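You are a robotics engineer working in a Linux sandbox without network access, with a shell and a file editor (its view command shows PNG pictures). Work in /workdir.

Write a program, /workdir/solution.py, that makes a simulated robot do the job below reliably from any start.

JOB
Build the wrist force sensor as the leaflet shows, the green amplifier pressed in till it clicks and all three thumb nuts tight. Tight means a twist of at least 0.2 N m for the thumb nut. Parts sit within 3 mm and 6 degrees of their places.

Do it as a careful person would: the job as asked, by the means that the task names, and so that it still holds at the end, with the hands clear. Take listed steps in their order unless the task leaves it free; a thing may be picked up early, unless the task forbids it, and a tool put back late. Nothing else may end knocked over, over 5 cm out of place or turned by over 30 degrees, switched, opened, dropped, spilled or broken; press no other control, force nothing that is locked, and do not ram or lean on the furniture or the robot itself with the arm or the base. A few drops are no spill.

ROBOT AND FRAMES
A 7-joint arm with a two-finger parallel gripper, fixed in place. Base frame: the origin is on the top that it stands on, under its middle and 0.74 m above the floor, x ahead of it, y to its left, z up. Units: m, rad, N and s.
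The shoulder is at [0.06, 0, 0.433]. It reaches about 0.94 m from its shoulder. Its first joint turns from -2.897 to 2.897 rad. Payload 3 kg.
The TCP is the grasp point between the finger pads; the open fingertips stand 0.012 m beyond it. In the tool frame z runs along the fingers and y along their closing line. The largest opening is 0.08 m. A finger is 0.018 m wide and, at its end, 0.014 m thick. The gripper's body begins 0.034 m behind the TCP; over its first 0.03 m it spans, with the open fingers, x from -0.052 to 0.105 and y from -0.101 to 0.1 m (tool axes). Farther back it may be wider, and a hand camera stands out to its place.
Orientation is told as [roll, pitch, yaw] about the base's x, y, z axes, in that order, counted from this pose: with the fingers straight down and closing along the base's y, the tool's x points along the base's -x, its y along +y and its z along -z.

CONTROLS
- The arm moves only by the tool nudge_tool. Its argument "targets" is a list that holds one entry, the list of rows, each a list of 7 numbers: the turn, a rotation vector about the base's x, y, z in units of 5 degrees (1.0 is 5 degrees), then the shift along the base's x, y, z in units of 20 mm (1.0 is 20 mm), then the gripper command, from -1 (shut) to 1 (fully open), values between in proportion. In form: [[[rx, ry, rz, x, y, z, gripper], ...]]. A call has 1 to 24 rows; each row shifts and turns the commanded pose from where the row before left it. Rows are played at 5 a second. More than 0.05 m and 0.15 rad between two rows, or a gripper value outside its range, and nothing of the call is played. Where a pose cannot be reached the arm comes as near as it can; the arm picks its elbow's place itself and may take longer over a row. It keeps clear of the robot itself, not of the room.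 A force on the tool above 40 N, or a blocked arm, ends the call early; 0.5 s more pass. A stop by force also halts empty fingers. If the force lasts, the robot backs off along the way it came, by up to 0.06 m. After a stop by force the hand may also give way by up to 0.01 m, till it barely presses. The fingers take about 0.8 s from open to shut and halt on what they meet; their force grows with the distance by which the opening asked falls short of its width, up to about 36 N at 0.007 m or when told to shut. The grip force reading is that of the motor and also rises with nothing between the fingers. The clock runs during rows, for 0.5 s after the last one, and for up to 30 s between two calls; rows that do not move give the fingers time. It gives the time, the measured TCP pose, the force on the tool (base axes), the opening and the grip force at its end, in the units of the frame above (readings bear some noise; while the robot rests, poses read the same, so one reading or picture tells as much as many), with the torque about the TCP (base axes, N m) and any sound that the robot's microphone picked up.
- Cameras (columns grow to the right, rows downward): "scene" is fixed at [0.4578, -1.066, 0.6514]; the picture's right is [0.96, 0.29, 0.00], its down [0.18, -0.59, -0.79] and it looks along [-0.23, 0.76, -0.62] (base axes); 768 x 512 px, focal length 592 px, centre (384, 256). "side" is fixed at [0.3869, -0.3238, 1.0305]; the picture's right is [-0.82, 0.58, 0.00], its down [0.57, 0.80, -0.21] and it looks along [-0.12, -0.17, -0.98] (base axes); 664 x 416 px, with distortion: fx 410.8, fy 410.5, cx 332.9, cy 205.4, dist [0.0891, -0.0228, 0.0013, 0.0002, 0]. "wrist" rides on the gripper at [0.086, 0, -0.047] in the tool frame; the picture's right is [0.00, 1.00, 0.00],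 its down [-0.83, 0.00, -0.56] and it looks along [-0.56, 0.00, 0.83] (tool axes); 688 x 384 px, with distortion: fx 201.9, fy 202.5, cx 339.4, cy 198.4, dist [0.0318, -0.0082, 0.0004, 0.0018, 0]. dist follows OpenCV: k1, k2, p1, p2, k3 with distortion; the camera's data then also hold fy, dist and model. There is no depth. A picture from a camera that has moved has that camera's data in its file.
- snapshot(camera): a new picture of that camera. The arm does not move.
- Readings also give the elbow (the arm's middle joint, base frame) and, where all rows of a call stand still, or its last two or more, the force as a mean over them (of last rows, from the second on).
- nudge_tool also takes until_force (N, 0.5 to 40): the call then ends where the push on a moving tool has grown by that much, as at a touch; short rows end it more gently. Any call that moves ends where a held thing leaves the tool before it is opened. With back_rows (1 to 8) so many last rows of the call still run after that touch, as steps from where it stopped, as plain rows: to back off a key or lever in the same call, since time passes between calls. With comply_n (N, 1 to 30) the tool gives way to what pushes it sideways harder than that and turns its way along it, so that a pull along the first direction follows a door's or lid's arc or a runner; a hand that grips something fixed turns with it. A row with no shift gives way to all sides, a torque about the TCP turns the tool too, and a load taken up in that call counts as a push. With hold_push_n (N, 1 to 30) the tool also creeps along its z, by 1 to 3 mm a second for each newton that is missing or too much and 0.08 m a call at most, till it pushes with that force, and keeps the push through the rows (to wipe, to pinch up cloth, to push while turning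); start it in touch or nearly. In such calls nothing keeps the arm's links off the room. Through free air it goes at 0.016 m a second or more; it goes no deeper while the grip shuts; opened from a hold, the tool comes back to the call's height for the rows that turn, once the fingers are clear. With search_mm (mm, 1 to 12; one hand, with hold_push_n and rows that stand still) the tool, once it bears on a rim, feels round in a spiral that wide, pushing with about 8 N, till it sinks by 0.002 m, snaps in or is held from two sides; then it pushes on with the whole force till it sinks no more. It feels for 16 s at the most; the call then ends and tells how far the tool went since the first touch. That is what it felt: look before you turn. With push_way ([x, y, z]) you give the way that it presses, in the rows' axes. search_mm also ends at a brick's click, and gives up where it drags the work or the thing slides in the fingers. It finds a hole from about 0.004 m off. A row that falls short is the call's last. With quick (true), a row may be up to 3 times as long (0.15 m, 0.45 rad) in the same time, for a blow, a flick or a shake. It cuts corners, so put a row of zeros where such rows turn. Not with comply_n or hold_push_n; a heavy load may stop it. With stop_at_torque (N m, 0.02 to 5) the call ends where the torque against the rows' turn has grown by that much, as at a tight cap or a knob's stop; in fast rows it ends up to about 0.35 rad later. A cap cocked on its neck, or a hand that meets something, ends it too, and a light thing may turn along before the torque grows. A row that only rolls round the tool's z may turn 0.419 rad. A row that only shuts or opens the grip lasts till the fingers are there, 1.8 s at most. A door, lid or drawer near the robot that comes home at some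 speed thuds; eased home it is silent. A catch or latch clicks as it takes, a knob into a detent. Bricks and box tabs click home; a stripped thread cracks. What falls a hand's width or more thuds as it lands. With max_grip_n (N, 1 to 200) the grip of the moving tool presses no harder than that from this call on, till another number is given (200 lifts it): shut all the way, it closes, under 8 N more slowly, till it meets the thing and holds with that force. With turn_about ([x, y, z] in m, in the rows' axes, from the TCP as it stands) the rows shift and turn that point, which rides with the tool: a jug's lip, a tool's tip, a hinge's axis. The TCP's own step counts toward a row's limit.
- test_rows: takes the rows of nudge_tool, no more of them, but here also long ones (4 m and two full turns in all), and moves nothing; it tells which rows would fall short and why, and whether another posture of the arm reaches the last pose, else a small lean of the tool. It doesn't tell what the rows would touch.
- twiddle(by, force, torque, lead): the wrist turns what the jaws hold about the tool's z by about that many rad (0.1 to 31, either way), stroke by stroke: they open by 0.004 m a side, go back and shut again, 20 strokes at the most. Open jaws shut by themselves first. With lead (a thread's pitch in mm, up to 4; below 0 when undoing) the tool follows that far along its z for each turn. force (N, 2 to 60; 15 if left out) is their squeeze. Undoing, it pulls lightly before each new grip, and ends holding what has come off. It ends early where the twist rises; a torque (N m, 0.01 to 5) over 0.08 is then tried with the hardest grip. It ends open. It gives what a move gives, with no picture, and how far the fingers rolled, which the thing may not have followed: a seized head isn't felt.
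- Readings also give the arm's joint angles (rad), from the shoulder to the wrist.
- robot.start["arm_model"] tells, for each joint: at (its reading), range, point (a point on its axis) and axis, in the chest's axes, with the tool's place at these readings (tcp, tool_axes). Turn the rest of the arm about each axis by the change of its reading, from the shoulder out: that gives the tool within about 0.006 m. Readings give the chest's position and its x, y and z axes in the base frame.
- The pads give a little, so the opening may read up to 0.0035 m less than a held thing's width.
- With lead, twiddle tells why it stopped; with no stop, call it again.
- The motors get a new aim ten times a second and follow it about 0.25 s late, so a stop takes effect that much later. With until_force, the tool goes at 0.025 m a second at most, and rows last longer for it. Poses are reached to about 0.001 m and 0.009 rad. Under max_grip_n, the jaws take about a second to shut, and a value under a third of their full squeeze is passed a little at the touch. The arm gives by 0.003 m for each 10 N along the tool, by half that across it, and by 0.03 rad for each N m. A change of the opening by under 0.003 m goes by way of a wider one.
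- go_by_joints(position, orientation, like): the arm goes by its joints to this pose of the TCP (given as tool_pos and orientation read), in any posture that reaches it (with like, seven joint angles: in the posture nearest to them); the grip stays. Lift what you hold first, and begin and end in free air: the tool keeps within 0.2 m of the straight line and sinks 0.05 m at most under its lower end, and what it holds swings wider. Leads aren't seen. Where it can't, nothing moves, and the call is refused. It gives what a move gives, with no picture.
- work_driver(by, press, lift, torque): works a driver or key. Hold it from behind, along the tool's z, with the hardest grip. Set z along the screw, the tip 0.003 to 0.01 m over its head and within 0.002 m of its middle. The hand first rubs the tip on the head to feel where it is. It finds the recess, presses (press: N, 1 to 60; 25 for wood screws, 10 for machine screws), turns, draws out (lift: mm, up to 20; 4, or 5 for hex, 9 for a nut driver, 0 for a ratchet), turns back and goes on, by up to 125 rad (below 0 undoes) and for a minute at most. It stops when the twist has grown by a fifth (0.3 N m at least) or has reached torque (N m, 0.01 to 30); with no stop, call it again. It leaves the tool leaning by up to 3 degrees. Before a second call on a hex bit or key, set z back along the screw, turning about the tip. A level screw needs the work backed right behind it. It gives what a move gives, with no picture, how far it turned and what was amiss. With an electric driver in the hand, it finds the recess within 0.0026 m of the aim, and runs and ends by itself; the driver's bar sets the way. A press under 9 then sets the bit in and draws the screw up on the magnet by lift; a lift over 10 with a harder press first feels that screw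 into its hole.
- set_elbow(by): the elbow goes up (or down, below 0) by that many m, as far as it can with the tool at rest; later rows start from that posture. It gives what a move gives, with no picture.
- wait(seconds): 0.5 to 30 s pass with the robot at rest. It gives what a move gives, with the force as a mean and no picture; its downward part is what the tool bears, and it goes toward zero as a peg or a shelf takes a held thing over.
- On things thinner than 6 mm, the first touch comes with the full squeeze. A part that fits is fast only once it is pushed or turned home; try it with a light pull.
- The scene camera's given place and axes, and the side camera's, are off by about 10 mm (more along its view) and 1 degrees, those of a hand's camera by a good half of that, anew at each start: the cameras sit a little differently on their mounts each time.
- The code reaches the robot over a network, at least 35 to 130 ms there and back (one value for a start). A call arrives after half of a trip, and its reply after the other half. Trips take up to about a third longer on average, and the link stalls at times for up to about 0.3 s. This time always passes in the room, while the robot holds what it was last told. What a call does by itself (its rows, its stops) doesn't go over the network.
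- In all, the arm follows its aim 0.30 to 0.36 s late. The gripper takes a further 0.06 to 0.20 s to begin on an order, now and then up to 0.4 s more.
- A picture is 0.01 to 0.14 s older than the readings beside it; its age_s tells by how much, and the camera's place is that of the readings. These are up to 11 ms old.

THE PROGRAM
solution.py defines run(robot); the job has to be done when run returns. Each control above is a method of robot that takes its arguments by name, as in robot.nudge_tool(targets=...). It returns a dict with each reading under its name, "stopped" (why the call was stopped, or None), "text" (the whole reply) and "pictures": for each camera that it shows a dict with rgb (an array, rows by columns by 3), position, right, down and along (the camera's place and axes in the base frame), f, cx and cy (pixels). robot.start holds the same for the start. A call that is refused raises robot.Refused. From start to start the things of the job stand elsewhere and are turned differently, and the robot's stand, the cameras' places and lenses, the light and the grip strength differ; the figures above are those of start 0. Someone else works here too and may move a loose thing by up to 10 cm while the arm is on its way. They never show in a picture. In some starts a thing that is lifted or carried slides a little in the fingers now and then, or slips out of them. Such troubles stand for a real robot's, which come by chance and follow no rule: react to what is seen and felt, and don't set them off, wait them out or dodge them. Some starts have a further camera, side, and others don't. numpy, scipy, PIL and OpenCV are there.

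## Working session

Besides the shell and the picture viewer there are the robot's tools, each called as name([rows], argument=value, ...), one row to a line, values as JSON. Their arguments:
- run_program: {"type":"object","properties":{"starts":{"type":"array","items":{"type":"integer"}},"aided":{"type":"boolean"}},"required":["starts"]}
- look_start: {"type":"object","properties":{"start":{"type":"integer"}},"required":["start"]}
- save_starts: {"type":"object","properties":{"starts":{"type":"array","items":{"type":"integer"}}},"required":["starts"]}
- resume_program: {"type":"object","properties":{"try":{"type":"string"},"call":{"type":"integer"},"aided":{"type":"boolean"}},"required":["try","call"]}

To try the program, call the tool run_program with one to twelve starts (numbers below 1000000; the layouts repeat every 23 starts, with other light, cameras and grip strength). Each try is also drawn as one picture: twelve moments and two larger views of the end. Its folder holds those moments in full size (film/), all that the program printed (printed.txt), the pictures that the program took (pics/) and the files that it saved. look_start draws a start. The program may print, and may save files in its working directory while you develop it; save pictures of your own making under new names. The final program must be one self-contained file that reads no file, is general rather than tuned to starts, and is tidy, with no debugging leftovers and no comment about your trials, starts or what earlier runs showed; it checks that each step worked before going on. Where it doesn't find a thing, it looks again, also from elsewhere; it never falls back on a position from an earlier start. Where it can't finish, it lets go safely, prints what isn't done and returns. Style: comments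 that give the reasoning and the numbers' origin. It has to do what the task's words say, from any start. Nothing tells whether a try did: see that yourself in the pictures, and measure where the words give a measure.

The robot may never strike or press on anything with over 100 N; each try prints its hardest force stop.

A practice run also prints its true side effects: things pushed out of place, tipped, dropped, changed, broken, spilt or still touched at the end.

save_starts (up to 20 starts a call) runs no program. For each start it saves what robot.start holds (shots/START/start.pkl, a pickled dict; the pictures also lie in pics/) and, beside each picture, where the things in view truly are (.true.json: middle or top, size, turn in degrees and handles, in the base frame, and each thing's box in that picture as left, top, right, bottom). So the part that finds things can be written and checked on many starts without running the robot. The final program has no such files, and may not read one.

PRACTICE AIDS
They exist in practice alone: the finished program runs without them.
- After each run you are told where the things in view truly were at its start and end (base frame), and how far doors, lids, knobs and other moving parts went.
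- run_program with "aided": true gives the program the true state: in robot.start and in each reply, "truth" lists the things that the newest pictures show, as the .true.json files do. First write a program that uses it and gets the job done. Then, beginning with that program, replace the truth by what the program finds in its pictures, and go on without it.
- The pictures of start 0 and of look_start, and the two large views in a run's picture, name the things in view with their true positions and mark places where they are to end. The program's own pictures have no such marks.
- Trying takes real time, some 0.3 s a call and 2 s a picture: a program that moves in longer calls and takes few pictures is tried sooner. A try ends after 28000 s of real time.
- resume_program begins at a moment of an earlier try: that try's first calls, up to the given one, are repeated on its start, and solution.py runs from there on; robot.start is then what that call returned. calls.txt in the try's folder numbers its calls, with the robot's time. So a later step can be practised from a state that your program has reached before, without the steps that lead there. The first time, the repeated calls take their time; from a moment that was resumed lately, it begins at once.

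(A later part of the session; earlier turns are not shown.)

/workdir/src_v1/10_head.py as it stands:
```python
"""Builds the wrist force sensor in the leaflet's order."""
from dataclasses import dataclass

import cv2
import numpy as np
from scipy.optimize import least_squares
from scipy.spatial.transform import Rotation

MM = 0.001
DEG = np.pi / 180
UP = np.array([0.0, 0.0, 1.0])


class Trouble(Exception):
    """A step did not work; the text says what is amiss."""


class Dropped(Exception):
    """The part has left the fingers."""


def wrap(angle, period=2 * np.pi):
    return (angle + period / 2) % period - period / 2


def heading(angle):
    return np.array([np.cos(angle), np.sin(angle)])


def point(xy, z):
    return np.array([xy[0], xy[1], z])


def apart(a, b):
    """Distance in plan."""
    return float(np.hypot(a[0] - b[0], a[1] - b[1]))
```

run_program(starts=[0,3,4,19,1,9,13,14], aided=true)

```text
start 0: the program ran to its end; ended at 208 s after 120 calls; force stops 0; side effects: fs cell0 on the floor; picture: runs/017_start0/film.png
truly, at the start (base frame, m): load cell middle [0.271, -0.097, 0.013], turned 140.0 degrees; load cap middle [0.388, -0.374, 0.006], turned -122.0 degrees; preload bush middle [0.37, -0.264, 0.008], turned 47.0 degrees; load cell middle [0.223, -0.197, 0.013], turned 167.0 degrees; load cap middle [0.267, -0.23, 0.006], turned 11.0 degrees; preload bush middle [0.387, -0.425, 0.008], turned 64.0 degrees; load cell middle [0.092, -0.403, 0.013], turned -10.0 degrees; load cap middle [0.39, -0.215, 0.006], turned -107.0 degrees; preload bush middle [0.25, -0.291, 0.008], turned 110.0 degrees; housing ring middle [0.347, -0.6, 0.015], turned 95.0 degrees; tool plate middle [0.187, -0.552, 0.011], turned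 -168.0 degrees; amplifier module middle [0.091, -0.33, 0.008], turned -86.0 degrees; thumb nut middle [0.07, -0.192, 0.008], turned -95.0 degrees; thumb nut middle [0.359, -0.109, 0.008], turned -55.0 degrees; thumb nut middle [0.319, -0.264, 0.008], turned 125.0 degrees; sensor flange middle [0.235, -0.395, 0.039], turned 90.0 degrees
truly, at the end (base frame, m): load cell middle [1.129, -0.266, -0.727], turned -35.0 degrees; load cap middle [0.388, -0.374, 0.006], turned -122.0 degrees; preload bush middle [0.431, -0.364, 0.008], turned -76.0 degrees; load cell middle [0.196, -0.395, 0.029], turned 167.0 degrees; load cap middle [0.267, -0.23, 0.006], turned 11.0 degrees; preload bush middle [0.387, -0.425, 0.008], turned 64.0 degrees; load cell middle [0.254, -0.362, 0.029], turned -10.0 degrees; load cap middle [0.39, -0.215, 0.006], turned -107.0 degrees; preload bush middle [0.25, -0.291, 0.008], turned 110.0 degrees; housing ring middle [0.347, -0.6, 0.015], turned 95.0 degrees; tool plate middle [0.187, -0.552, 0.011], turned -168.0 degrees; amplifier module middle [0.235, -0.395, 0.03], turned -90.0 degrees; thumb nut middle [0.07, -0.192, 0.008], turned -95.0 degrees; thumb nut middle [0.359, -0.109, 0.008], turned -55.0 degrees; thumb nut middle [0.319, -0.264, 0.008], turned 125.0 degrees; sensor flange middle [0.235, -0.395, 0.039], turned 90.0 degrees
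Not done, as the arm finds no way with the load cell: load cell 3, load cap 1, load cap 2, load cap 3, housing ring 1, tool plate 1, preload bush 1, preload bush 2, preload bush 3, thumb nut 1, thumb nut 2, thumb nut 3

start 3: the program ran to its end; ended at 2502 s after 1475 calls; force stops 12, the hardest at 82 N; side effects: none; picture: runs/017_start3/film.png
truly, at the start (base frame, m): load cell middle [0.351, -0.314, 0.013], turned -174.0 degrees; load cap middle [0.329, -0.031, 0.006], turned -112.0 degrees; preload bush middle [0.354, -0.434, 0.008], turned 113.0 degrees; load cell middle [0.226, -0.191, 0.013], turned 28.0 degrees; load cap middle [0.375, -0.482, 0.006], turned 21.0 degrees; preload bush middle [0.297, -0.234, 0.008], turned -31.0 degrees; load cell middle [0.325, -0.168, 0.013], turned -87.0 degrees; load cap middle [0.195, -0.25, 0.006], turned -165.0 degrees; preload bush middle [0.164, -0.173, 0.008], turned 32.0 degrees; housing ring middle [0.345, -0.606, 0.015], turned 179.0 degrees; tool plate middle [0.169, -0.555, 0.011], turned 89.0 degrees; amplifier module middle [0.089, -0.408, 0.008], turned -2.0 degrees; thumb nut middle [0.425, -0.238, 0.008], turned -18.0 degrees; thumb nut middle [0.374, -0.142, 0.008], turned 149.0 degrees; thumb nut middle [0.288, -0.285, 0.008], turned -42.0 degrees; force sensor leaflet middle [-0.111, -0.383, 0.133], turned 93.0 degrees
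truly, at the end (base frame, m): load cell middle [0.257, -0.362, 0.028], turned 172.0 degrees; load cap middle [0.257, -0.428, 0.04], turned -139.0 degrees; preload bush middle [0.281, -0.394, 0.06], turned -13.0 degrees; load cell middle [0.2, -0.396, 0.029], turned 29.0 degrees; load cap middle [0.2, -0.396, 0.041], turned 7.0 degrees; preload bush middle [0.218, -0.359, 0.061], turned -38.0 degrees; load cell middle [0.258, -0.428, 0.028], turned -99.0 degrees; load cap middle [0.257, -0.362, 0.04], turned -163.0 degrees; preload bush middle [0.219, -0.432, 0.061], turned 103.0 degrees; housing ring middle [0.239, -0.395, 0.031], turned 177.0 degrees; tool plate middle [0.239, -0.394, 0.057], turned 91.0 degrees; amplifier module middle [0.239, -0.395, 0.03], turned 1.0 degrees; thumb nut middle [0.353, -0.506, 0.008], turned -45.0 degrees; thumb nut middle [0.374, -0.142, 0.008], turned 149.0 degrees; thumb nut middle [0.281, -0.395, 0.076], turned -131.0 degrees; force sensor leaflet middle [-0.111, -0.383, 0.133], turned 93.0 degrees
Not done, as a thumb nut is not to be found: thumb nut 1, thumb nut 2, thumb nut 3

start 4: the program ran to its end; ended at 697 s after 418 calls; force stops 4, the hardest at 40 N; side effects: none; picture: runs/017_start4/film.png
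truly, at the start (base frame, m): load cell middle [0.565, -0.369, 0.013], turned -72.0 degrees; load cap middle [0.37, -0.392, 0.006], turned -38.0 degrees; preload bush middle [0.31, -0.396, 0.008], turned -136.0 degrees; load cell middle [0.654, -0.264, 0.013], turned -162.0 degrees; load cap middle [0.542, -0.425, 0.006], turned 21.0 degrees; preload bush middle [0.559, -0.272, 0.008], turned 134.0 degrees; load cell middle [0.574, -0.173, 0.013], turned -52.0 degrees; load cap middle [0.363, -0.455, 0.006], turned -12.0 degrees; preload bush middle [0.466, -0.249, 0.008], turned -62.0 degrees; housing ring middle [0.188, -0.38, 0.015], turned 30.0 degrees; tool plate middle [0.192, -0.199, 0.011], turned 14.0 degrees; amplifier module middle [0.318, -0.165, 0.008], turned -51.0 degrees; thumb nut middle [0.451, -0.306, 0.008], turned 6.0 degrees; thumb nut middle [0.497, -0.431, 0.008], turned -61.0 degrees; thumb nut middle [0.418, -0.135, 0.008], turned 94.0 degrees; tennis ball middle [0.026, -0.269, 0.037], turned 1.0 degrees
truly, at the end (base frame, m): load cell middle [0.565, -0.369, 0.013], turned -72.0 degrees; load cap middle [0.37, -0.392, 0.006], turned -38.0 degrees; preload bush middle [0.31, -0.396, 0.008], turned -136.0 degrees; load cell middle [0.654, -0.264, 0.013], turned -162.0 degrees; load cap middle [0.542, -0.425, 0.006], turned 21.0 degrees; preload bush middle [0.559, -0.272, 0.008], turned 134.0 degrees; load cell middle [0.574, -0.173, 0.013], turned -52.0 degrees; load cap middle [0.363, -0.455, 0.006], turned -12.0 degrees; preload bush middle [0.466, -0.249, 0.008], turned -62.0 degrees; housing ring middle [0.188, -0.38, 0.015], turned 30.0 degrees; tool plate middle [0.192, -0.199, 0.011], turned 14.0 degrees; amplifier module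 middle [0.667, -0.124, 0.008], turned -3.0 degrees; thumb nut middle [0.451, -0.306, 0.008], turned 6.0 degrees; thumb nut middle [0.497, -0.431, 0.008], turned -61.0 degrees; thumb nut middle [0.418, -0.135, 0.008], turned 94.0 degrees; flat cardboard box left side middle [-0.363, -0.403, 0.002], turned to 0.0 degrees (shut 90.0, open 0.0)
truly, parts that move: flat cardboard box wall top turns from 90 (shut) to 0 (open) degrees: -0 at the start, -0 to -0 on the way, -0 at the end; flat cardboard box inner wall turns from 90 (shut) to 0 (open) degrees: -0 at the start, -0 to -0 on the way, -0 at the end; flat cardboard box left side turns from 90 (shut) to 0 (open) degrees: 0 at the start, 0 to 0 on the way, 0 at the end; flat cardboard box left front ear turns from 90 (shut) to 0 (open) degrees: -0 at the start, -0 to -0 on the way, -0 at the end
Not done, as a amplifier is not to be found: amplifier 1, load cell 1, load cell 2, load cell 3, load cap 1, load cap 2, load cap 3, housing ring 1, tool plate 1, preload bush 1, preload bush 2, preload bush 3, thumb nut 1, thumb nut 2, thumb nut 3

start 19: the program ran to its end; ended at 267 s after 158 calls; force stops 0; side effects: none; picture: runs/017_start19/film.png
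truly, at the start (base frame, m): load cell middle [0.442, 0.119, 0.013], turned 21.0 degrees; load cap middle [0.051, 0.395, 0.006], turned -148.0 degrees; preload bush middle [0.245, 0.071, 0.008], turned -97.0 degrees; load cell middle [0.261, 0.289, 0.013], turned 15.0 degrees; load cap middle [0.215, 0.295, 0.006], turned -74.0 degrees; preload bush middle [0.439, 0.397, 0.008], turned -163.0 degrees; load cell middle [0.179, 0.388, 0.013], turned -1.0 degrees; load cap middle [0.004, 0.224, 0.006], turned -71.0 degrees; preload bush middle [0.259, 0.207, 0.008], turned -20.0 degrees; housing ring middle [0.562, 0.365, 0.015], turned -10.0 degrees; tool plate middle [0.556, 0.204, 0.011], turned -101.0 degrees; amplifier module middle [0.382, 0.125, 0.008], turned -103.0 degrees; thumb nut middle [0.305, 0.345, 0.008], turned 118.0 degrees; thumb nut middle [0.099, 0.296, 0.008], turned 135.0 degrees; thumb nut middle [0.379, 0.051, 0.008], turned -107.0 degrees; force sensor leaflet middle [0.374, -0.093, 0.133], turned -177.0 degrees
truly, at the end (base frame, m): load cell middle [0.363, 0.254, 0.029], turned 20.0 degrees; load cap middle [0.051, 0.395, 0.006], turned -148.0 degrees; preload bush middle [0.245, 0.071, 0.008], turned -97.0 degrees; load cell middle [0.394, 0.197, 0.029], turned 14.0 degrees; load cap middle [0.363, 0.254, 0.041], turned -105.0 degrees; preload bush middle [0.439, 0.397, 0.008], turned -163.0 degrees; load cell middle [0.428, 0.254, 0.029], turned 14.0 degrees; load cap middle [0.004, 0.224, 0.006], turned -71.0 degrees; preload bush middle [0.259, 0.207, 0.008], turned -20.0 degrees; housing ring middle [0.562, 0.365, 0.015], turned -10.0 degrees; tool plate middle [0.556, 0.204, 0.011], turned -101.0 degrees; amplifier module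 middle [0.395, 0.235, 0.03], turned -90.0 degrees; thumb nut middle [0.305, 0.345, 0.008], turned 118.0 degrees; thumb nut middle [0.099, 0.296, 0.008], turned 135.0 degrees; thumb nut middle [0.379, 0.051, 0.008], turned -107.0 degrees; sensor flange middle [0.395, 0.235, 0.039], turned 180.0 degrees
Not done, as a load cap would not go in: load cap 2, load cap 3, housing ring 1, tool plate 1, preload bush 1, preload bush 2, preload bush 3, thumb nut 1, thumb nut 2, thumb nut 3

start 1: the program ran to its end; ended at 236 s after 146 calls; force stops 0; side effects: pressed on whiteboard with the arm or base; picture: runs/017_start1/film.png
truly, at the start (base frame, m): load cell middle [0.069, -0.466, 0.013], turned 131.0 degrees; load cap middle [0.374, -0.488, 0.006], turned 167.0 degrees; preload bush middle [0.091, -0.239, 0.008], turned 160.0 degrees; load cell middle [0.168, -0.288, 0.013], turned -89.0 degrees; load cap middle [0.368, -0.353, 0.006], turned -90.0 degrees; preload bush middle [0.395, -0.305, 0.008], turned 157.0 degrees; load cell middle [0.336, -0.252, 0.013], turned 56.0 degrees; load cap middle [0.323, -0.099, 0.006], turned 138.0 degrees; preload bush middle [0.261, -0.09, 0.008], turned 166.0 degrees; housing ring middle [0.313, -0.593, 0.015], turned 76.0 degrees; tool plate middle [0.143, -0.569, 0.011], turned 175.0 degrees; amplifier module middle [0.267, -0.23, 0.008], turned 17.0 degrees; thumb nut middle [0.151, -0.208, 0.008], turned -142.0 degrees; thumb nut middle [0.355, -0.419, 0.008], turned -135.0 degrees; thumb nut middle [0.209, -0.174, 0.008], turned 60.0 degrees; force sensor leaflet middle [-0.084, -0.418, 0.133], turned 96.0 degrees
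truly, at the end (base frame, m): load cell middle [0.069, -0.466, 0.013], turned 131.0 degrees; load cap middle [0.374, -0.488, 0.006], turned 167.0 degrees; preload bush middle [0.091, -0.239, 0.008], turned 160.0 degrees; load cell middle [0.168, -0.288, 0.013], turned -89.0 degrees; load cap middle [0.368, -0.353, 0.006], turned -90.0 degrees; preload bush middle [0.395, -0.305, 0.008], turned 157.0 degrees; load cell middle [0.336, -0.252, 0.013], turned 56.0 degrees; load cap middle [0.323, -0.099, 0.006], turned 138.0 degrees; preload bush middle [0.261, -0.09, 0.008], turned 166.0 degrees; housing ring middle [0.313, -0.593, 0.015], turned 76.0 degrees; tool plate middle [0.143, -0.569, 0.011], turned 175.0 degrees; amplifier module middle [0.279, -0.254, 0.008], turned -169.0 degrees; thumb nut middle [0.151, -0.208, 0.008], turned -142.0 degrees; thumb nut middle [0.355, -0.419, 0.008], turned -135.0 degrees; thumb nut middle [0.209, -0.174, 0.008], turned 60.0 degrees; sensor flange middle [0.235, -0.395, 0.039], turned 90.0 degrees
Not done, as a amplifier would not go in: amplifier 1, load cell 1, load cell 2, load cell 3, load cap 1, load cap 2, load cap 3, housing ring 1, tool plate 1, preload bush 1, preload bush 2, preload bush 3, thumb nut 1, thumb nut 2, thumb nut 3

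start 9: the program ran to its end; ended at 118 s after 65 calls; force stops 0; side effects: none; picture: runs/017_start9/film.png
truly, at the start (base frame, m): load cell middle [0.486, -0.362, 0.013], turned -166.0 degrees; load cap middle [0.58, -0.444, 0.006], turned 37.0 degrees; preload bush middle [0.506, -0.461, 0.008], turned 56.0 degrees; load cell middle [0.588, -0.346, 0.013], turned -94.0 degrees; load cap middle [0.505, -0.226, 0.006], turned 171.0 degrees; preload bush middle [0.438, -0.389, 0.008], turned -86.0 degrees; load cell middle [0.359, -0.426, 0.013], turned 51.0 degrees; load cap middle [0.393, -0.182, 0.006], turned 153.0 degrees; preload bush middle [0.45, -0.19, 0.008], turned -11.0 degrees; housing ring middle [0.174, -0.378, 0.015], turned -11.0 degrees; tool plate middle [0.178, -0.217, 0.011], turned -75.0 degrees; amplifier module middle [0.32, -0.092, 0.008], turned 74.0 degrees; thumb nut middle [0.693, -0.307, 0.008], turned 133.0 degrees; thumb nut middle [0.497, -0.102, 0.008], turned 179.0 degrees; thumb nut middle [0.64, -0.38, 0.008], turned -161.0 degrees; force sensor leaflet middle [0.448, 0.054, 0.133], turned -2.0 degrees
truly, at the end (base frame, m): load cell middle [0.486, -0.362, 0.013], turned -166.0 degrees; load cap middle [0.58, -0.444, 0.006], turned 37.0 degrees; preload bush middle [0.506, -0.461, 0.008], turned 56.0 degrees; load cell middle [0.588, -0.346, 0.013], turned -94.0 degrees; load cap middle [0.505, -0.226, 0.006], turned 171.0 degrees; preload bush middle [0.438, -0.389, 0.008], turned -86.0 degrees; load cell middle [0.359, -0.426, 0.013], turned 51.0 degrees; load cap middle [0.393, -0.182, 0.006], turned 153.0 degrees; preload bush middle [0.45, -0.19, 0.008], turned -11.0 degrees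; housing ring middle [0.174, -0.378, 0.015], turned -11.0 degrees; tool plate middle [0.178, -0.217, 0.011], turned -75.0 degrees; amplifier module middle [0.596, -0.149, 0.008], turned 80.0 degrees; thumb nut middle [0.693, -0.307, 0.008], turned 133.0 degrees; thumb nut middle [0.497, -0.102, 0.008], turned 179.0 degrees; thumb nut middle [0.64, -0.38, 0.008], turned -161.0 degrees; force sensor leaflet middle [0.448, 0.054, 0.133], turned -2.0 degrees
Not done, as the arm finds no way with the amplifier: amplifier 1, load cell 1, load cell 2, load cell 3, load cap 1, load cap 2, load cap 3, housing ring 1, tool plate 1, preload bush 1, preload bush 2, preload bush 3, thumb nut 1, thumb nut 2, thumb nut 3

start 13: the program ran to its end; ended at 1616 s after 935 calls; force stops 1, the hardest at 40 N; side effects: none; picture: runs/017_start13/film.png
truly, at the start (base frame, m): load cell middle [0.337, -0.079, 0.013], turned 44.0 degrees; load cap middle [0.257, -0.151, 0.006], turned -12.0 degrees; preload bush middle [0.386, -0.368, 0.008], turned 156.0 degrees; load cell middle [0.219, -0.22, 0.013], turned -61.0 degrees; load cap middle [0.276, -0.244, 0.006], turned -35.0 degrees; preload bush middle [0.349, -0.428, 0.008], turned -26.0 degrees; load cell middle [0.243, -0.288, 0.013], turned 78.0 degrees; load cap middle [0.165, -0.25, 0.006], turned -125.0 degrees; preload bush middle [0.12, -0.335, 0.008], turned -111.0 degrees; housing ring middle [0.312, -0.548, 0.015], turned -79.0 degrees; tool plate middle [0.125, -0.606, 0.011], turned -86.0 degrees; amplifier module middle [0.07, -0.323, 0.008], turned 126.0 degrees; thumb nut middle [0.114, -0.425, 0.008], turned -42.0 degrees; thumb nut middle [0.408, -0.43, 0.008], turned -59.0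 degrees; thumb nut middle [0.347, -0.27, 0.008], turned -80.0 degrees
truly, at the end (base frame, m): load cell middle [0.254, -0.427, 0.028], turned -154.0 degrees; load cap middle [0.254, -0.428, 0.04], turned 2.0 degrees; preload bush middle [0.215, -0.43, 0.061], turned 158.0 degrees; load cell middle [0.199, -0.394, 0.029], turned -61.0 degrees; load cap middle [0.254, -0.361, 0.04], turned -44.0 degrees; preload bush middle [0.277, -0.393, 0.06], turned -146.0 degrees; load cell middle [0.254, -0.361, 0.028], turned 46.0 degrees; load cap middle [0.199, -0.395, 0.041], turned 79.0 degrees; preload bush middle [0.215, -0.358, 0.061], turned -164.0 degrees; housing ring middle [0.236, -0.394, 0.031], turned -79.0 degrees; tool plate middle [0.237, -0.394, 0.057], turned -30.0 degrees; amplifier module middle [0.236, -0.394, 0.03], turned 0.0 degrees; thumb nut middle [0.278, -0.394, 0.076], turned 19.0 degrees; thumb nut middle [0.408, -0.43, 0.008], turned -59.0 degrees; thumb nut middle [0.347, -0.27, 0.008], turned -80.0 degrees; sensor flange middle [0.236, -0.394, 0.039], turned 90.0 degrees
Not done, as a thumb nut would not go in: thumb nut 1, thumb nut 2, thumb nut 3

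start 14: the program ran to its end; ended at 653 s after 385 calls; force stops 11, the hardest at 119 N; side effects: none; picture: runs/017_start14/film.png
truly, at the start (base frame, m): load cell middle [0.215, -0.24, 0.013], turned 70.0 degrees; load cap middle [0.417, -0.354, 0.006], turned -20.0 degrees; preload bush middle [0.338, -0.356, 0.008], turned 43.0 degrees; load cell middle [0.286, -0.199, 0.013], turned -101.0 degrees; load cap middle [0.085, -0.214, 0.006], turned 155.0 degrees; preload bush middle [0.348, -0.306, 0.008], turned -126.0 degrees; load cell middle [0.208, -0.155, 0.013], turned 92.0 degrees; load cap middle [0.222, -0.041, 0.006], turned 84.0 degrees; preload bush middle [0.384, -0.184, 0.008], turned 30.0 degrees; housing ring middle [0.346, -0.549, 0.015], turned -12.0 degrees; tool plate middle [0.09, -0.669, 0.011], turned 77.0 degrees; amplifier module middle [0.079, -0.539, 0.008], turned -41.0 degrees; thumb nut middle [0.338, -0.408, 0.008], turned -21.0 degrees; thumb nut middle [0.229, -0.295, 0.008], turned 17.0 degrees; thumb nut middle [0.343, -0.129, 0.008], turned -141.0 degrees
truly, at the end (base frame, m): load cell middle [0.254, -0.362, 0.029], turned 145.0 degrees; load cap middle [0.417, -0.354, 0.006], turned -20.0 degrees; preload bush middle [0.338, -0.356, 0.008], turned 43.0 degrees; load cell middle [0.172, -0.319, 0.013], turned 5.0 degrees; load cap middle [0.085, -0.214, 0.006], turned 155.0 degrees; preload bush middle [0.348, -0.306, 0.008], turned -126.0 degrees; load cell middle [0.208, -0.155, 0.013], turned 92.0 degrees; load cap middle [0.222, -0.041, 0.006], turned 84.0 degrees; preload bush middle [0.384, -0.184, 0.008], turned 30.0 degrees; housing ring middle [0.346, -0.549, 0.015],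 turned -12.0 degrees; tool plate middle [0.09, -0.669, 0.011], turned 77.0 degrees; amplifier module middle [0.235, -0.395, 0.03], turned 90.0 degrees; thumb nut middle [0.338, -0.408, 0.008], turned -21.0 degrees; thumb nut middle [0.229, -0.295, 0.008], turned 17.0 degrees; thumb nut middle [0.343, -0.129, 0.008], turned -141.0 degrees; force sensor leaflet middle [-0.101, -0.494, 0.133], turned 92.0 degrees
Not done, as a load cell is not to be found: load cell 2, load cell 3, load cap 1, load cap 2, load cap 3, housing ring 1, tool plate 1, preload bush 1, preload bush 2, preload bush 3, thumb nut 1, thumb nut 2, thumb nut 3
```

```bash
cd /workdir; grep -n "RES way\|RES plan\|RES high\|RES DROP\|RES fitted" runs/017_start0/out.txt | tail -8 | cut -c1-260; tail -32 runs/017_start0/out.txt | cut -c1-330
```

```text
148:RES way None
149:RES way None
150:RES high way
151:RES high way
152:RES high way
153:RES high way
154:RES high way
155:RES high way
 #106 nudge 173.9 (184) [271.4, -96.5, 94.9] [-0.1, 0.0, -45.1] F [0.2, 1.1, -0.5] w 17.6 q [-0.1, 0.4, -0.0, 2.7, 2.3, 0.0, -1.7] 
 #107 wait 175.0 (184) [271.4, -96.5, 94.9] [-0.2, -0.1, -45.1] F [0.08, 0.08, 0.17] w 17.6 q [-0.1, 0.4, -0.0, 2.7, 2.3, 0.0, -1.7] 
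 #108 snap wrist
 #109 nudge 176.3 (187) [271.4, -96.5, 95.0] [-0.2, -0.1, -45.1] F [0.34, -0.1, -0.17] w 17.6 q [-0.1, 0.4, -0.0, 2.7, 2.3, 0.0, -1.7] 
 #110 nudge 177.1 (188) [270.5, -96.7, 95.0] [-0.2, -0.1, -45.1] F [0.1, -0.2, -0.2] w 17.6 q [-0.1, 0.4, -0.0, 2.7, 2.3, 0.0, -1.7] 
 #111 nudge 180.4 (190) [271.1, -97.0, 30.2] [-0.2, -0.1, -45.1] F [-0.7, 0.2, 0.3] w 17.6 q [0.1, 0.7, -0.2, 2.6, 2.5, 0.2, -1.8] 
 #112 nudge 182.1 (191) [271.3, -97.0, 30.3] [-0.2, -0.1, -45.1] F [0.06, 0.35, 0.47] w 7.1 q [0.1, 0.7, -0.2, 2.6, 2.5, 0.2, -1.8] 
RES grip load cell 7.1 8.0 12.6
 #113 nudge 187.8 (197) [270.4, -97.2, 150.6] [-0.2, -0.1, -45.2] F [0.4, 0.1, -0.5] w 7.1 q [-0.9, 0.3, 0.7, 2.8, 2.2, -0.2, -1.6] 
 #114 nudge 193.2 (202) [270.9, -96.5, 266.8] [-0.2, -0.1, -45.1] F [-0.4, 0.6, 0.0] w 7.1 q [-2.6, 0.2, 2.3, 2.7, 2.9, -0.6, -2.4]  out of reach, approached as far as the arm can: row 24 (row 24: joint 5, 6 at its end (1 is at the shoulder); short by 0.004 m and 0.0 rad)
 #115 go_by 195.6 (205) [329.1, -220.7, 229.2] [0.2, -19.4, -48.0] F [-0.2, 0.1, -0.3] w 7.1 q [-1.8, 0.0, 1.4, 2.7, 2.0, -0.2, -1.5] 
 #116 go_by_joints REFUSED it found no way there; nothing moved
RES way None
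RES way None
RES high way
RES high way
RES way None
RES way None
RES way None
RES way None
RES way None
RES way None
RES high way
RES high way
RES high way
RES high way
RES high way
RES high way
 #117 nudge 204.4 (216) [329.7, -220.2, 135.1] [-0.1, -19.5, -47.8] F [0.4, -0.4, -0.3] w 7.1 q [-2.4, -0.7, 2.1, 2.7, 2.2, 0.4, -1.4] STOP the upper arm leant on something, up to 53 N hardest press of base, trunk or arm so far: 51 N stopped in row 21: the arm was blocked (upper arm on something outside); the commanded pose is n
 #118 nudge 205.7 (218) [329.7, -220.2, 135.1] [-0.1, -19.5, -47.8] F [0.18, -0.22, 0.0] w 14.1 q [-2.4, -0.7, 2.1, 2.7, 2.2, 0.4, -1.4]  heard: thud hardest press of base, trunk or arm so far: 51 N
 #119 nudge 207.1 (219) [329.1, -220.3, 185.5] [-0.1, -19.5, -47.8] F [0.4, -0.4, -0.4] w 14.1 q [-2.2, -0.5, 1.9, 2.8, 2.0, 0.2, -1.3]  heard: thud hardest press of base, trunk or arm so far: 51 N
 #120 nudge 208.0 (220) [329.5, -220.6, 200.0] [-0.1, -19.5, -47.8] F [-0.3, -0.8, -0.9] w 14.1 q [-2.2, -0.3, 1.9, 2.8, 1.9, 0.2, -1.3]  hardest press of base, trunk or arm so far: 51 N
```

```bash
cd /workdir && grep -n "RES" runs/017_start19/out.txt | tail -22 | cut -c1-200; tail -12 runs/017_start19/out.txt | cut -c1-330; echo; grep -n RES runs/017_start9/out.txt | cut -c1-200 | tail; tail -22 runs/017_start9/out.txt | cut -c1-300
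```

```text
128:RES fitted load cell 1 167.9
129:RES plan load cell [177.9 388.6   8. ] 0 [15.  0.] 0.018 0.43 [ 1.3  0.3  0.   2.7 -0.   0.2  1. ]
141:RES grip load cell 7.0 8.0 17.3
143:RES way (26, [66, 66, 66, 66, 66, 66, 66, 66, 66, 66, 66, 66, 66, 66, 66, 66, 66, 66, 66, 66, 66, 66, 66, 66, 66, 66])
148:RES down load cell [0.68 0.46 6.1 ] [ 0.5 -0.1  0.6] True
151:RES search load cell [-0.52 -0.84  0.  ] [-1.37 -0.83  6.83] True
156:RES shows load cell 0.71
157:RES fitted load cell 2 209.3
158:RES plan load cap [214.8 294.    5.8] 0 [180.   0.] 0.028 0.45 [ 1.1  0.2  0.   2.8 -0.   0.1 -2.1]
168:RES grip load cap 16.7 18.0 16.0
170:RES way (11, [51, 51, 51, 51, 51, 51, 51, 51, 51, 62, 62])
178:RES down load cap [0.03 0.11 0.3 ] [1.  0.1 0.8] True
183:RES shows load cap 0.95
184:RES fitted load cap 0 241.8
185:RES plan load cap [ 49.9 396.1   5.8] 0 [ 90. -25.] 0.028 6.24 [ 2.4  0.4 -0.6  2.6  2.8  0.2 -2.5]
187:RES plan load cap [ 49.9 396.1   5.8] 0 [ 90. -25.] 0.028 6.24 [ 2.4  0.4 -0.6  2.6  2.8  0.2 -2.5]
189:RES plan load cap [ 49.9 396.1   5.8] 0 [ 90. -25.] 0.028 6.24 [ 2.4  0.4 -0.6  2.6  2.8  0.2 -2.5]
191:RES plan load cap [ 49.9 396.1   5.8] 0 [ 90. -25.] 0.028 6.24 [ 2.4  0.4 -0.6  2.6  2.8  0.2 -2.5]
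193:RES plan load cap [ 49.9 396.1   5.8] 0 [ 90. -25.] 0.028 6.24 [ 2.4  0.4 -0.6  2.6  2.8  0.2 -2.5]
195:RES plan load cap [ 49.9 396.1   5.8] 0 [ 90. -25.] 0.028 6.24 [ 2.4  0.4 -0.6  2.6  2.8  0.2 -2.5]
197:RES plan load cap [ 49.9 396.1   5.8] 0 [ 90. -25.] 0.028 6.24 [ 2.4  0.4 -0.6  2.6  2.8  0.2 -2.5]
199:RES plan load cap [ 49.9 396.1   5.8] 0 [ 90. -25.] 0.028 6.24 [ 2.4  0.4 -0.6  2.6  2.8  0.2 -2.5]
 #152 nudge 249.9 (284) [362.3, 253.8, 134.5] [0.0, 0.0, 149.6] F [-0.17, -0.14, -0.16] w 28.0 q [0.6, 0.3, 0.0, 2.7, -0.1, 0.1, -1.8] 
RES plan load cap [ 49.9 396.1   5.8] 0 [ 90. -25.] 0.028 6.24 [ 2.4  0.4 -0.6  2.6  2.8  0.2 -2.5]
 #153 nudge 253.0 (287) [362.3, 253.8, 134.5] [0.0, 0.0, 149.6] F [0.05, 0.28, 0.08] w 28.0 q [0.6, 0.3, 0.0, 2.7, -0.1, 0.1, -1.8] 
RES plan load cap [ 49.9 396.1   5.8] 0 [ 90. -25.] 0.028 6.24 [ 2.4  0.4 -0.6  2.6  2.8  0.2 -2.5]
 #154 nudge 256.1 (291) [362.3, 253.8, 134.5] [0.0, 0.0, 149.6] F [-0.06, -0.14, 0.07] w 28.0 q [0.6, 0.3, 0.0, 2.7, -0.1, 0.1, -1.8] 
RES plan load cap [ 49.9 396.1   5.8] 0 [ 90. -25.] 0.028 6.24 [ 2.4  0.4 -0.6  2.6  2.8  0.2 -2.5]
 #155 nudge 259.0 (295) [362.3, 253.8, 134.5] [0.0, 0.0, 149.6] F [0.07, -0.08, -0.19] w 28.0 q [0.6, 0.3, 0.0, 2.7, -0.1, 0.1, -1.8] 
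RES plan load cap [ 49.9 396.1   5.8] 0 [ 90. -25.] 0.028 6.24 [ 2.4  0.4 -0.6  2.6  2.8  0.2 -2.5]
 #156 nudge 261.9 (299) [362.3, 253.8, 134.5] [0.0, 0.0, 149.6] F [0.08, 0.19, 0.03] w 28.0 q [0.6, 0.3, 0.0, 2.7, -0.1, 0.1, -1.8] 
RES plan load cap [ 49.9 396.1   5.8] 0 [ 90. -25.] 0.028 6.24 [ 2.4  0.4 -0.6  2.6  2.8  0.2 -2.5]
 #157 nudge 265.4 (303) [362.3, 253.8, 134.5] [0.0, 0.0, 149.6] F [-0.11, -0.05, -0.08] w 28.0 q [0.6, 0.3, 0.0, 2.7, -0.1, 0.1, -1.8] 
 #158 nudge 266.7 (305) [362.0, 253.6, 199.8] [0.0, 0.0, 149.7] F [0.0, -0.3, 0.5] w 28.0 q [0.6, 0.1, 0.1, 2.7, -0.0, 0.3, -1.9] 

36:RES parts 15 [('fier', [320.0, -91.0]), ('ring', [174.0, -377.0]), ('cell', [589.0, -347.0]), ('late', [178.0, -216.0]), (' nut', [695.0, -306.0]), (' nut', [641.0, -380.0]), (' cap', [506.0, -225.
37:RES ---- step amplifier 0 sensor
38:RES plan amplifier [320.4 -91.4   8. ] 0 [90.  0.] 0.031 2.62 [-0.1  0.4 -0.5  2.6 -2.4 -0.3  0.4]
53:RES grip amplifier 21.7 21.0 12.1
60:RES way None
61:RES way None
62:RES high way
64:RES high way
70:RES way (13, [333, 315, 297, 279, 261, 243, 225, 207, 189, 171, 153, 135, 117])
72:RES put down [ 595. -148.   20.] [81.  0.]
 #50 go_by 87.0 (95) [423.1, -63.7, 190.7] [-15.3, -0.8, 78.9] F [0.0, 0.1, 0.7] w 21.7 q [0.2, 0.2, -0.7, 2.7, -1.7, -0.2, -0.1] 
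 #51 go_by_joints REFUSED it found no way there; nothing moved
 #52 nudge 91.7 (102) [421.8, -64.4, 283.8] [-15.2, -0.8, 78.9] F [0.8, 0.4, -0.2] w 21.7 q [1.3, 0.3, -1.7, 2.5, -2.4, -0.5, 0.8] 
 #53 go_by_joints REFUSED it found no way there; nothing moved
RES way None
RES way None
RES high way
 #54 go_by_joints REFUSED it found no way there; nothing moved
RES high way
 #55 go_by_joints REFUSED it found no way there; nothing moved
 #56 nudge 95.2 (108) [422.1, -63.1, 333.2] [-15.8, -0.8, 78.9] F [-0.4, -0.7, 0.0] w 21.7 q [1.9, 0.1, -2.2, 2.4, -2.9, -0.6, 1.3]  out of reach, approached as far as the arm can: row 11 (row 11: joint 5, 6 at its end (1 is at the shoulder); short by 0.006 m and 0.0 rad)
 #57 go_by 98.5 (112) [528.3, -3.3, 308.9] [-33.7, -7.3, 79.8] F [0.3, -0.7, -0.1] w 21.7 q [1.2, -0.1, -1.4, 2.5, -1.9, -0.1, 0.3] 
 #58 go_by 101.0 (116) [421.9, -62.8, 333.2] [-26.3, 4.4, 70.7] F [-0.4, 0.9, -0.2] w 21.7 q [0.2, -0.6, -0.5, 3.0, -1.1, 0.4, -0.6] 
 #59 go_by 103.5 (119) [422.0, -63.3, 333.5] [0.0, -0.7, 80.6] F [-0.5, -0.4, -0.2] w 21.7 q [-0.1, -0.4, -0.0, 2.8, -0.0, 0.8, -1.6] 
RES way (13, [333, 315, 297, 279, 261, 243, 225, 207, 189, 171, 153, 135, 117])
 #60 nudge 106.7 (124) [594.4, -147.1, 114.9] [0.1, 0.1, 80.5] F [0.7, -0.1, -0.2] w 21.7 q [-0.2, 0.6, -0.1, 2.2, 0.1, 0.4, -1.7] 
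RES put down [ 595. -148.   20.] [81.  0.]
 #61 nudge 112.2 (130) [595.8, -148.2, 23.6] [0.0, 0.1, 80.6] F [-0.1, 0.1, 0.3] w 21.7 q [-0.2, 0.8, -0.0, 2.0, 0.1, 0.3, -1.7] 
 #62 nudge 113.5 (131) [596.0, -148.3, 19.4] [0.0, 0.1, 80.6] F [0.8, 0.1, 0.7] w 21.7 q [-0.2, 0.9, -0.0, 2.0, 0.1, 0.3, -1.7] STOP
 #63 nudge 114.8 (133) [595.9, -148.3, 19.4] [0.0, 0.1, 80.6] F [0.01, 0.1, 0.06] w 28.9 q [-0.2, 0.9, -0.0, 2.0, 0.1, 0.3, -1.7] 
 #64 nudge 117.1 (134) [596.5, -147.3, 134.3] [0.0, 0.1, 80.6] F [-0.3, 0.6, -0.4] w 28.9 q [-0.2, 0.6, -0.0, 2.2, 0.0, 0.4, -1.7] 
 #65 nudge 118.4 (135) [597.5, -145.4, 200.2] [-0.1, 0.1, 80.6] F [0.0, -0.2, 0.6] w 28.9 q [-0.2, 0.4, -0.0, 2.2, 0.0, 0.5, -1.7] 
```

```bash
cd /workdir; ls; wc -l src/*.py; cat src/10_head.py src/15_parts.py
```

```text
__pycache__
base.py
cal.pkl
dev.py
geo.py
inject.py
kin.py
lib.py
mk.sh
mont.py
pics
probe_lib.py
probe_slip.py
run_probe.py
runs
shots
show.py
slipstat.py
solution.py
src
src_v1
start0
t1.py
t10.py
t11.py
t12.py
t13.py
t14.py
t15.py
t16.py
t2.py
t3.py
t4.py
t5.py
t6.py
t7.py
t8.py
t9.py
v
x.pkl
   60 src/10_head.py
  141 src/15_parts.py
  270 src/20_arm.py
   94 src/30_view.py
  104 src/35_fit.py
  127 src/40_find.py
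  131 src/45_stray.py
  163 src/50_bench.py
  166 src/60_plan.py
  375 src/70_build.py
 1631 total
"""Builds the wrist force sensor in the leaflet's order.

The hand's camera finds the flange and the parts. Each part is measured again from close by, carried
low and round the sensor, and set in by feel; then the step is checked. A part that gets away is
looked for, stood upright on the bench and taken again.
"""
from dataclasses import dataclass
from functools import cache, cached_property
from itertools import islice

import cv2
import numpy as np
from scipy.optimize import least_squares
from scipy.spatial.transform import Rotation

MM = 0.001
DEG = np.pi / 180
UP = np.array([0.0, 0.0, 1.0])


class Trouble(Exception):
    """The work cannot go on; the text says what is amiss."""


class Dropped(Exception):
    """The part has left the fingers."""


def wrap(angle, period=2 * np.pi):
    return (angle + period / 2) % period - period / 2


def heading(angle):
    return np.array([np.cos(angle), np.sin(angle)])


def bearing(origin, p):
    return np.arctan2(p[1] - origin[1], p[0] - origin[0])


def apart(a, b):
    """Distance in plan."""
    return float(np.hypot(a[0] - b[0], a[1] - b[1]))


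def point(xy, z):
    return np.array([xy[0], xy[1], z])


def spun(yaw):
    return Rotation.from_euler("z", yaw).as_matrix()


def arc(origin, a, b, step, long_way=False):
    """Places from a to b, about step apart, that go round the origin."""
    first, turn = bearing(origin, a), wrap(bearing(origin, b) - bearing(origin, a))
    turn -= long_way * np.copysign(2 * np.pi, turn)
    radii = apart(a, origin), apart(b, origin)
    count = int(np.ceil(np.hypot(radii[1] - radii[0], max(radii) * turn) / step)) + 1
    return origin + (np.linspace(*radii, count) * heading(first + np.linspace(0, turn, count))).T


# ---------------------------------------------------------------- the kit

# Sizes as measured in close pictures and with the fingers; heights count from the bench.
RIM_R, RIM_Z = 66 * MM, 15.5 * MM            # the flange's metal rim
DISC_R, DISC_Z = 55 * MM, 21.7 * MM          # the black disc on it
SOCKET_HALF, SOCKET_Z = 13 * MM, 26 * MM     # middle line of the cream socket's frame
STUD_CIRCLE, STUD_R, STUD_Z = 42 * MM, 4 * MM, 78 * MM
POCKET_CIRCLE = 38 * MM                      # the pockets lie midway between the studs
THIRDS = np.arange(3) * 120 * DEG
RING_WALL = 58.1 * MM                        # radius of the middle of the ring's wall
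BOSS_Z, PIN_Z = 21 * MM, 25 * MM             # the tops of the plate's boss and of a cell's pin
BORE_R = 4.8 * MM                            # the holes in the plate and the bushes
NUT_HOME = 68 * MM                           # a tight nut's foot, on the bush
PITCH = 1.25                                 # mm, the usual one for the studs' 8 mm


@dataclass(frozen=True)
class Kind:
    name: str
    colour: str
    radius: float    # of the body
    height: float    # of the body, without a pin or boss
    width: float     # where the fingers take it
    grip: float      # height of the fingertips over its foot
    entry: float     # height of its foot where it meets its place in the sensor
    seat: float      # height of its foot when it is set in


# Each grip is as low as it can be with the hand's body, which begins 46 mm behind the fingertips,
# still above the studs when the part is seated. So a cell goes by its pin.
AMPLIFIER = Kind("amplifier", "green", *np.array([12.5, 16, 21, 8.5, 26, 22]) * MM)
CELL = Kind("load cell", "metal", *np.array([12.7, 16, 8, 18, 22, 16]) * MM)
CAP = Kind("load cap", "yellow", *np.array([8.5, 11.5, 18, 3, 41, 34]) * MM)
RING = Kind("housing ring", "blue", *np.array([60.3, 30, 4.3, 20, 22, 16]) * MM)
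PLATE = Kind("tool plate", "metal", *np.array([60.8, 7, 29.4, 10, 78, 46]) * MM)
BUSH = Kind("preload bush", "yellow", *np.array([9.8, 14.7, 20, 4, 78, 53]) * MM)
NUT = Kind("thumb nut", "black", *np.array([12.4, 16, 26, 4, 78, 76]) * MM)
KINDS = (AMPLIFIER, CELL, CAP, RING, PLATE, BUSH, NUT)
LARGE = (RING, PLATE)

# Half sections, from the middle of the foot round to the top: radius and height in mm, and whether
# the stretch up to that corner is a marking: the chip, the red band, a hole.
SECTIONS = {
    AMPLIFIER: [(0, 0, 0), (10.5, 0, 0), (10.5, 16, 0), (4.6, 16, 0), (0, 16, 1)],
    CELL: [(0, 0, 0), (12.7, 0, 0), (12.7, 9.5, 0), (12.7, 15, 1), (12, 16, 0), (4, 16, 0), (4, 25, 0), (0, 25, 0)],
    CAP: [(0, 0, 0), (4.3, 0, 1), (8.5, 0, 0), (8.5, 11.5, 0), (0, 11.5, 0)],
    RING: [(56, 0, 0), (60.3, 0, 0), (60.3, 30, 0), (56, 30, 0), (56, 0, 0)],
    PLATE: [(0, 0, 0), (60.8, 0, 0), (60.8, 7, 0), (14.7, 7, 0), (14.7, 21, 0), (0, 21, 0)],
    BUSH: [(0, 0, 0), (4.8, 0, 1), (9.8, 0, 0), (9.8, 14.7, 0), (4.8, 14.7, 0), (0, 14.7, 1)],
    NUT: [(0, 0, 0), (9, 0, 0), (9, 4, 0), (12.6, 4, 0), (12.6, 16, 0), (0, 16, 0)],
}


def rounds(kind):
    """Points round a part's axis at unit radius, and the outward direction at each."""
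    count = 48 if kind in LARGE else 20
    unit = np.c_[heading((np.arange(count) + 0.5) * 2 * np.pi / count).T, np.zeros(count)]
    if kind is AMPLIFIER:   # it is square
        unit = unit / abs(unit).max(1, keepdims=True)
        return unit, np.trunc(unit * 1.01)
    return unit, unit


@cache
def skin(kind):
    """Patches of a part's surface, from the middle of its body: places, normals times area, and markings."""
    unit, outward = rounds(kind)
    places, normals, marks = [], [], []
    for (r0, z0, _), (r1, z1, marked) in zip(SECTIONS[kind], SECTIONS[kind][1:]):
        steps = int(np.ceil(np.hypot(r1 - r0, z1 - z0) / (12 if kind in LARGE else 4)))
        for share in (np.arange(steps) + 0.5) / steps:
            r, z = r0 + share * (r1 - r0), z0 + share * (z1 - z0)
            places.append((r * unit + z * UP) * MM - kind.height / 2 * UP)
            normals.append(((z1 - z0) * outward - (r1 - r0) * UP) * 2 * np.pi * r / len(unit) / steps)
            marks += [marked] * len(unit)
    return np.concatenate(places), np.concatenate(normals), np.array(marks, bool)


@cache
def rims(kind):
    """Points on a part's round edges, without the hollow ones: places, and the normals of the faces on both sides."""
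    unit, outward = rounds(kind)
    section = np.array(SECTIONS[kind] + SECTIONS[kind][1:2] * (kind is RING))[:, :2] * MM
    ways = np.diff(section, axis=0)
    edges = [[r * unit + (z - kind.height / 2) * UP, a[1] * outward - a[0] * UP, b[1] * outward - b[0] * UP]
             for (r, z), a, b in zip(section[1:], ways, ways[1:]) if a[0] * b[1] >= a[1] * b[0]]
    return np.concatenate(edges, axis=1)


@dataclass(eq=False)
class Part:
    """A part and its pose: the middle of its body, and its axes, of which z points to its top."""
    kind: Kind
    middle: np.ndarray
    axes: np.ndarray
    detail: float = 0.0   # how large it showed when last seen, in pixels to the metre

    @property
    def xy(self):
        return self.middle[:2]

    @property
    def yaw(self):
        return bearing((0, 0), self.axes[:, 0])

    @property
    def tilt(self):
        return np.arccos(np.clip(self.axes[2, 2], -1, 1))

    @property
    def foot(self):
        return self.points[:, 2].min()

    @property
    def stands(self):
        """Whether it stands upright on the bench. No part can rest there at a small tilt."""
        return self.tilt < (5 if self.kind in LARGE else 25) * DEG and self.middle[2] < self.kind.height / 2 + 3 * MM

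    @cached_property
    def points(self):
        return self.middle + np.r_[skin(self.kind)[0], rims(self.kind)[0]] @ self.axes.T

    @cached_property
    def tubes(self):
        """Upright tubes that enclose its body, and its pin or boss: place, inner and outer radius, top."""
        beyond = (self.points - self.middle) @ self.axes[:, 2] > self.kind.height / 2 + 0.1 * MM
        tubes = []
        for points in filter(len, (self.points[~beyond], self.points[beyond])):
            xy = points[:, :2].mean(0)
            radius = np.hypot(*(points[:, :2] - xy).T)
            tubes.append((xy, radius.min() * (self.kind is RING), radius.max(), points[:, 2].max()))
        return tubes

    def moved(self, shift, turn):
        return Part(self.kind, shift + turn @ self.middle, turn @ self.axes)


def standing(kind, xy, yaw=0.0, foot=0.0):
    return Part(kind, point(xy, foot + kind.height / 2), spun(yaw))
```

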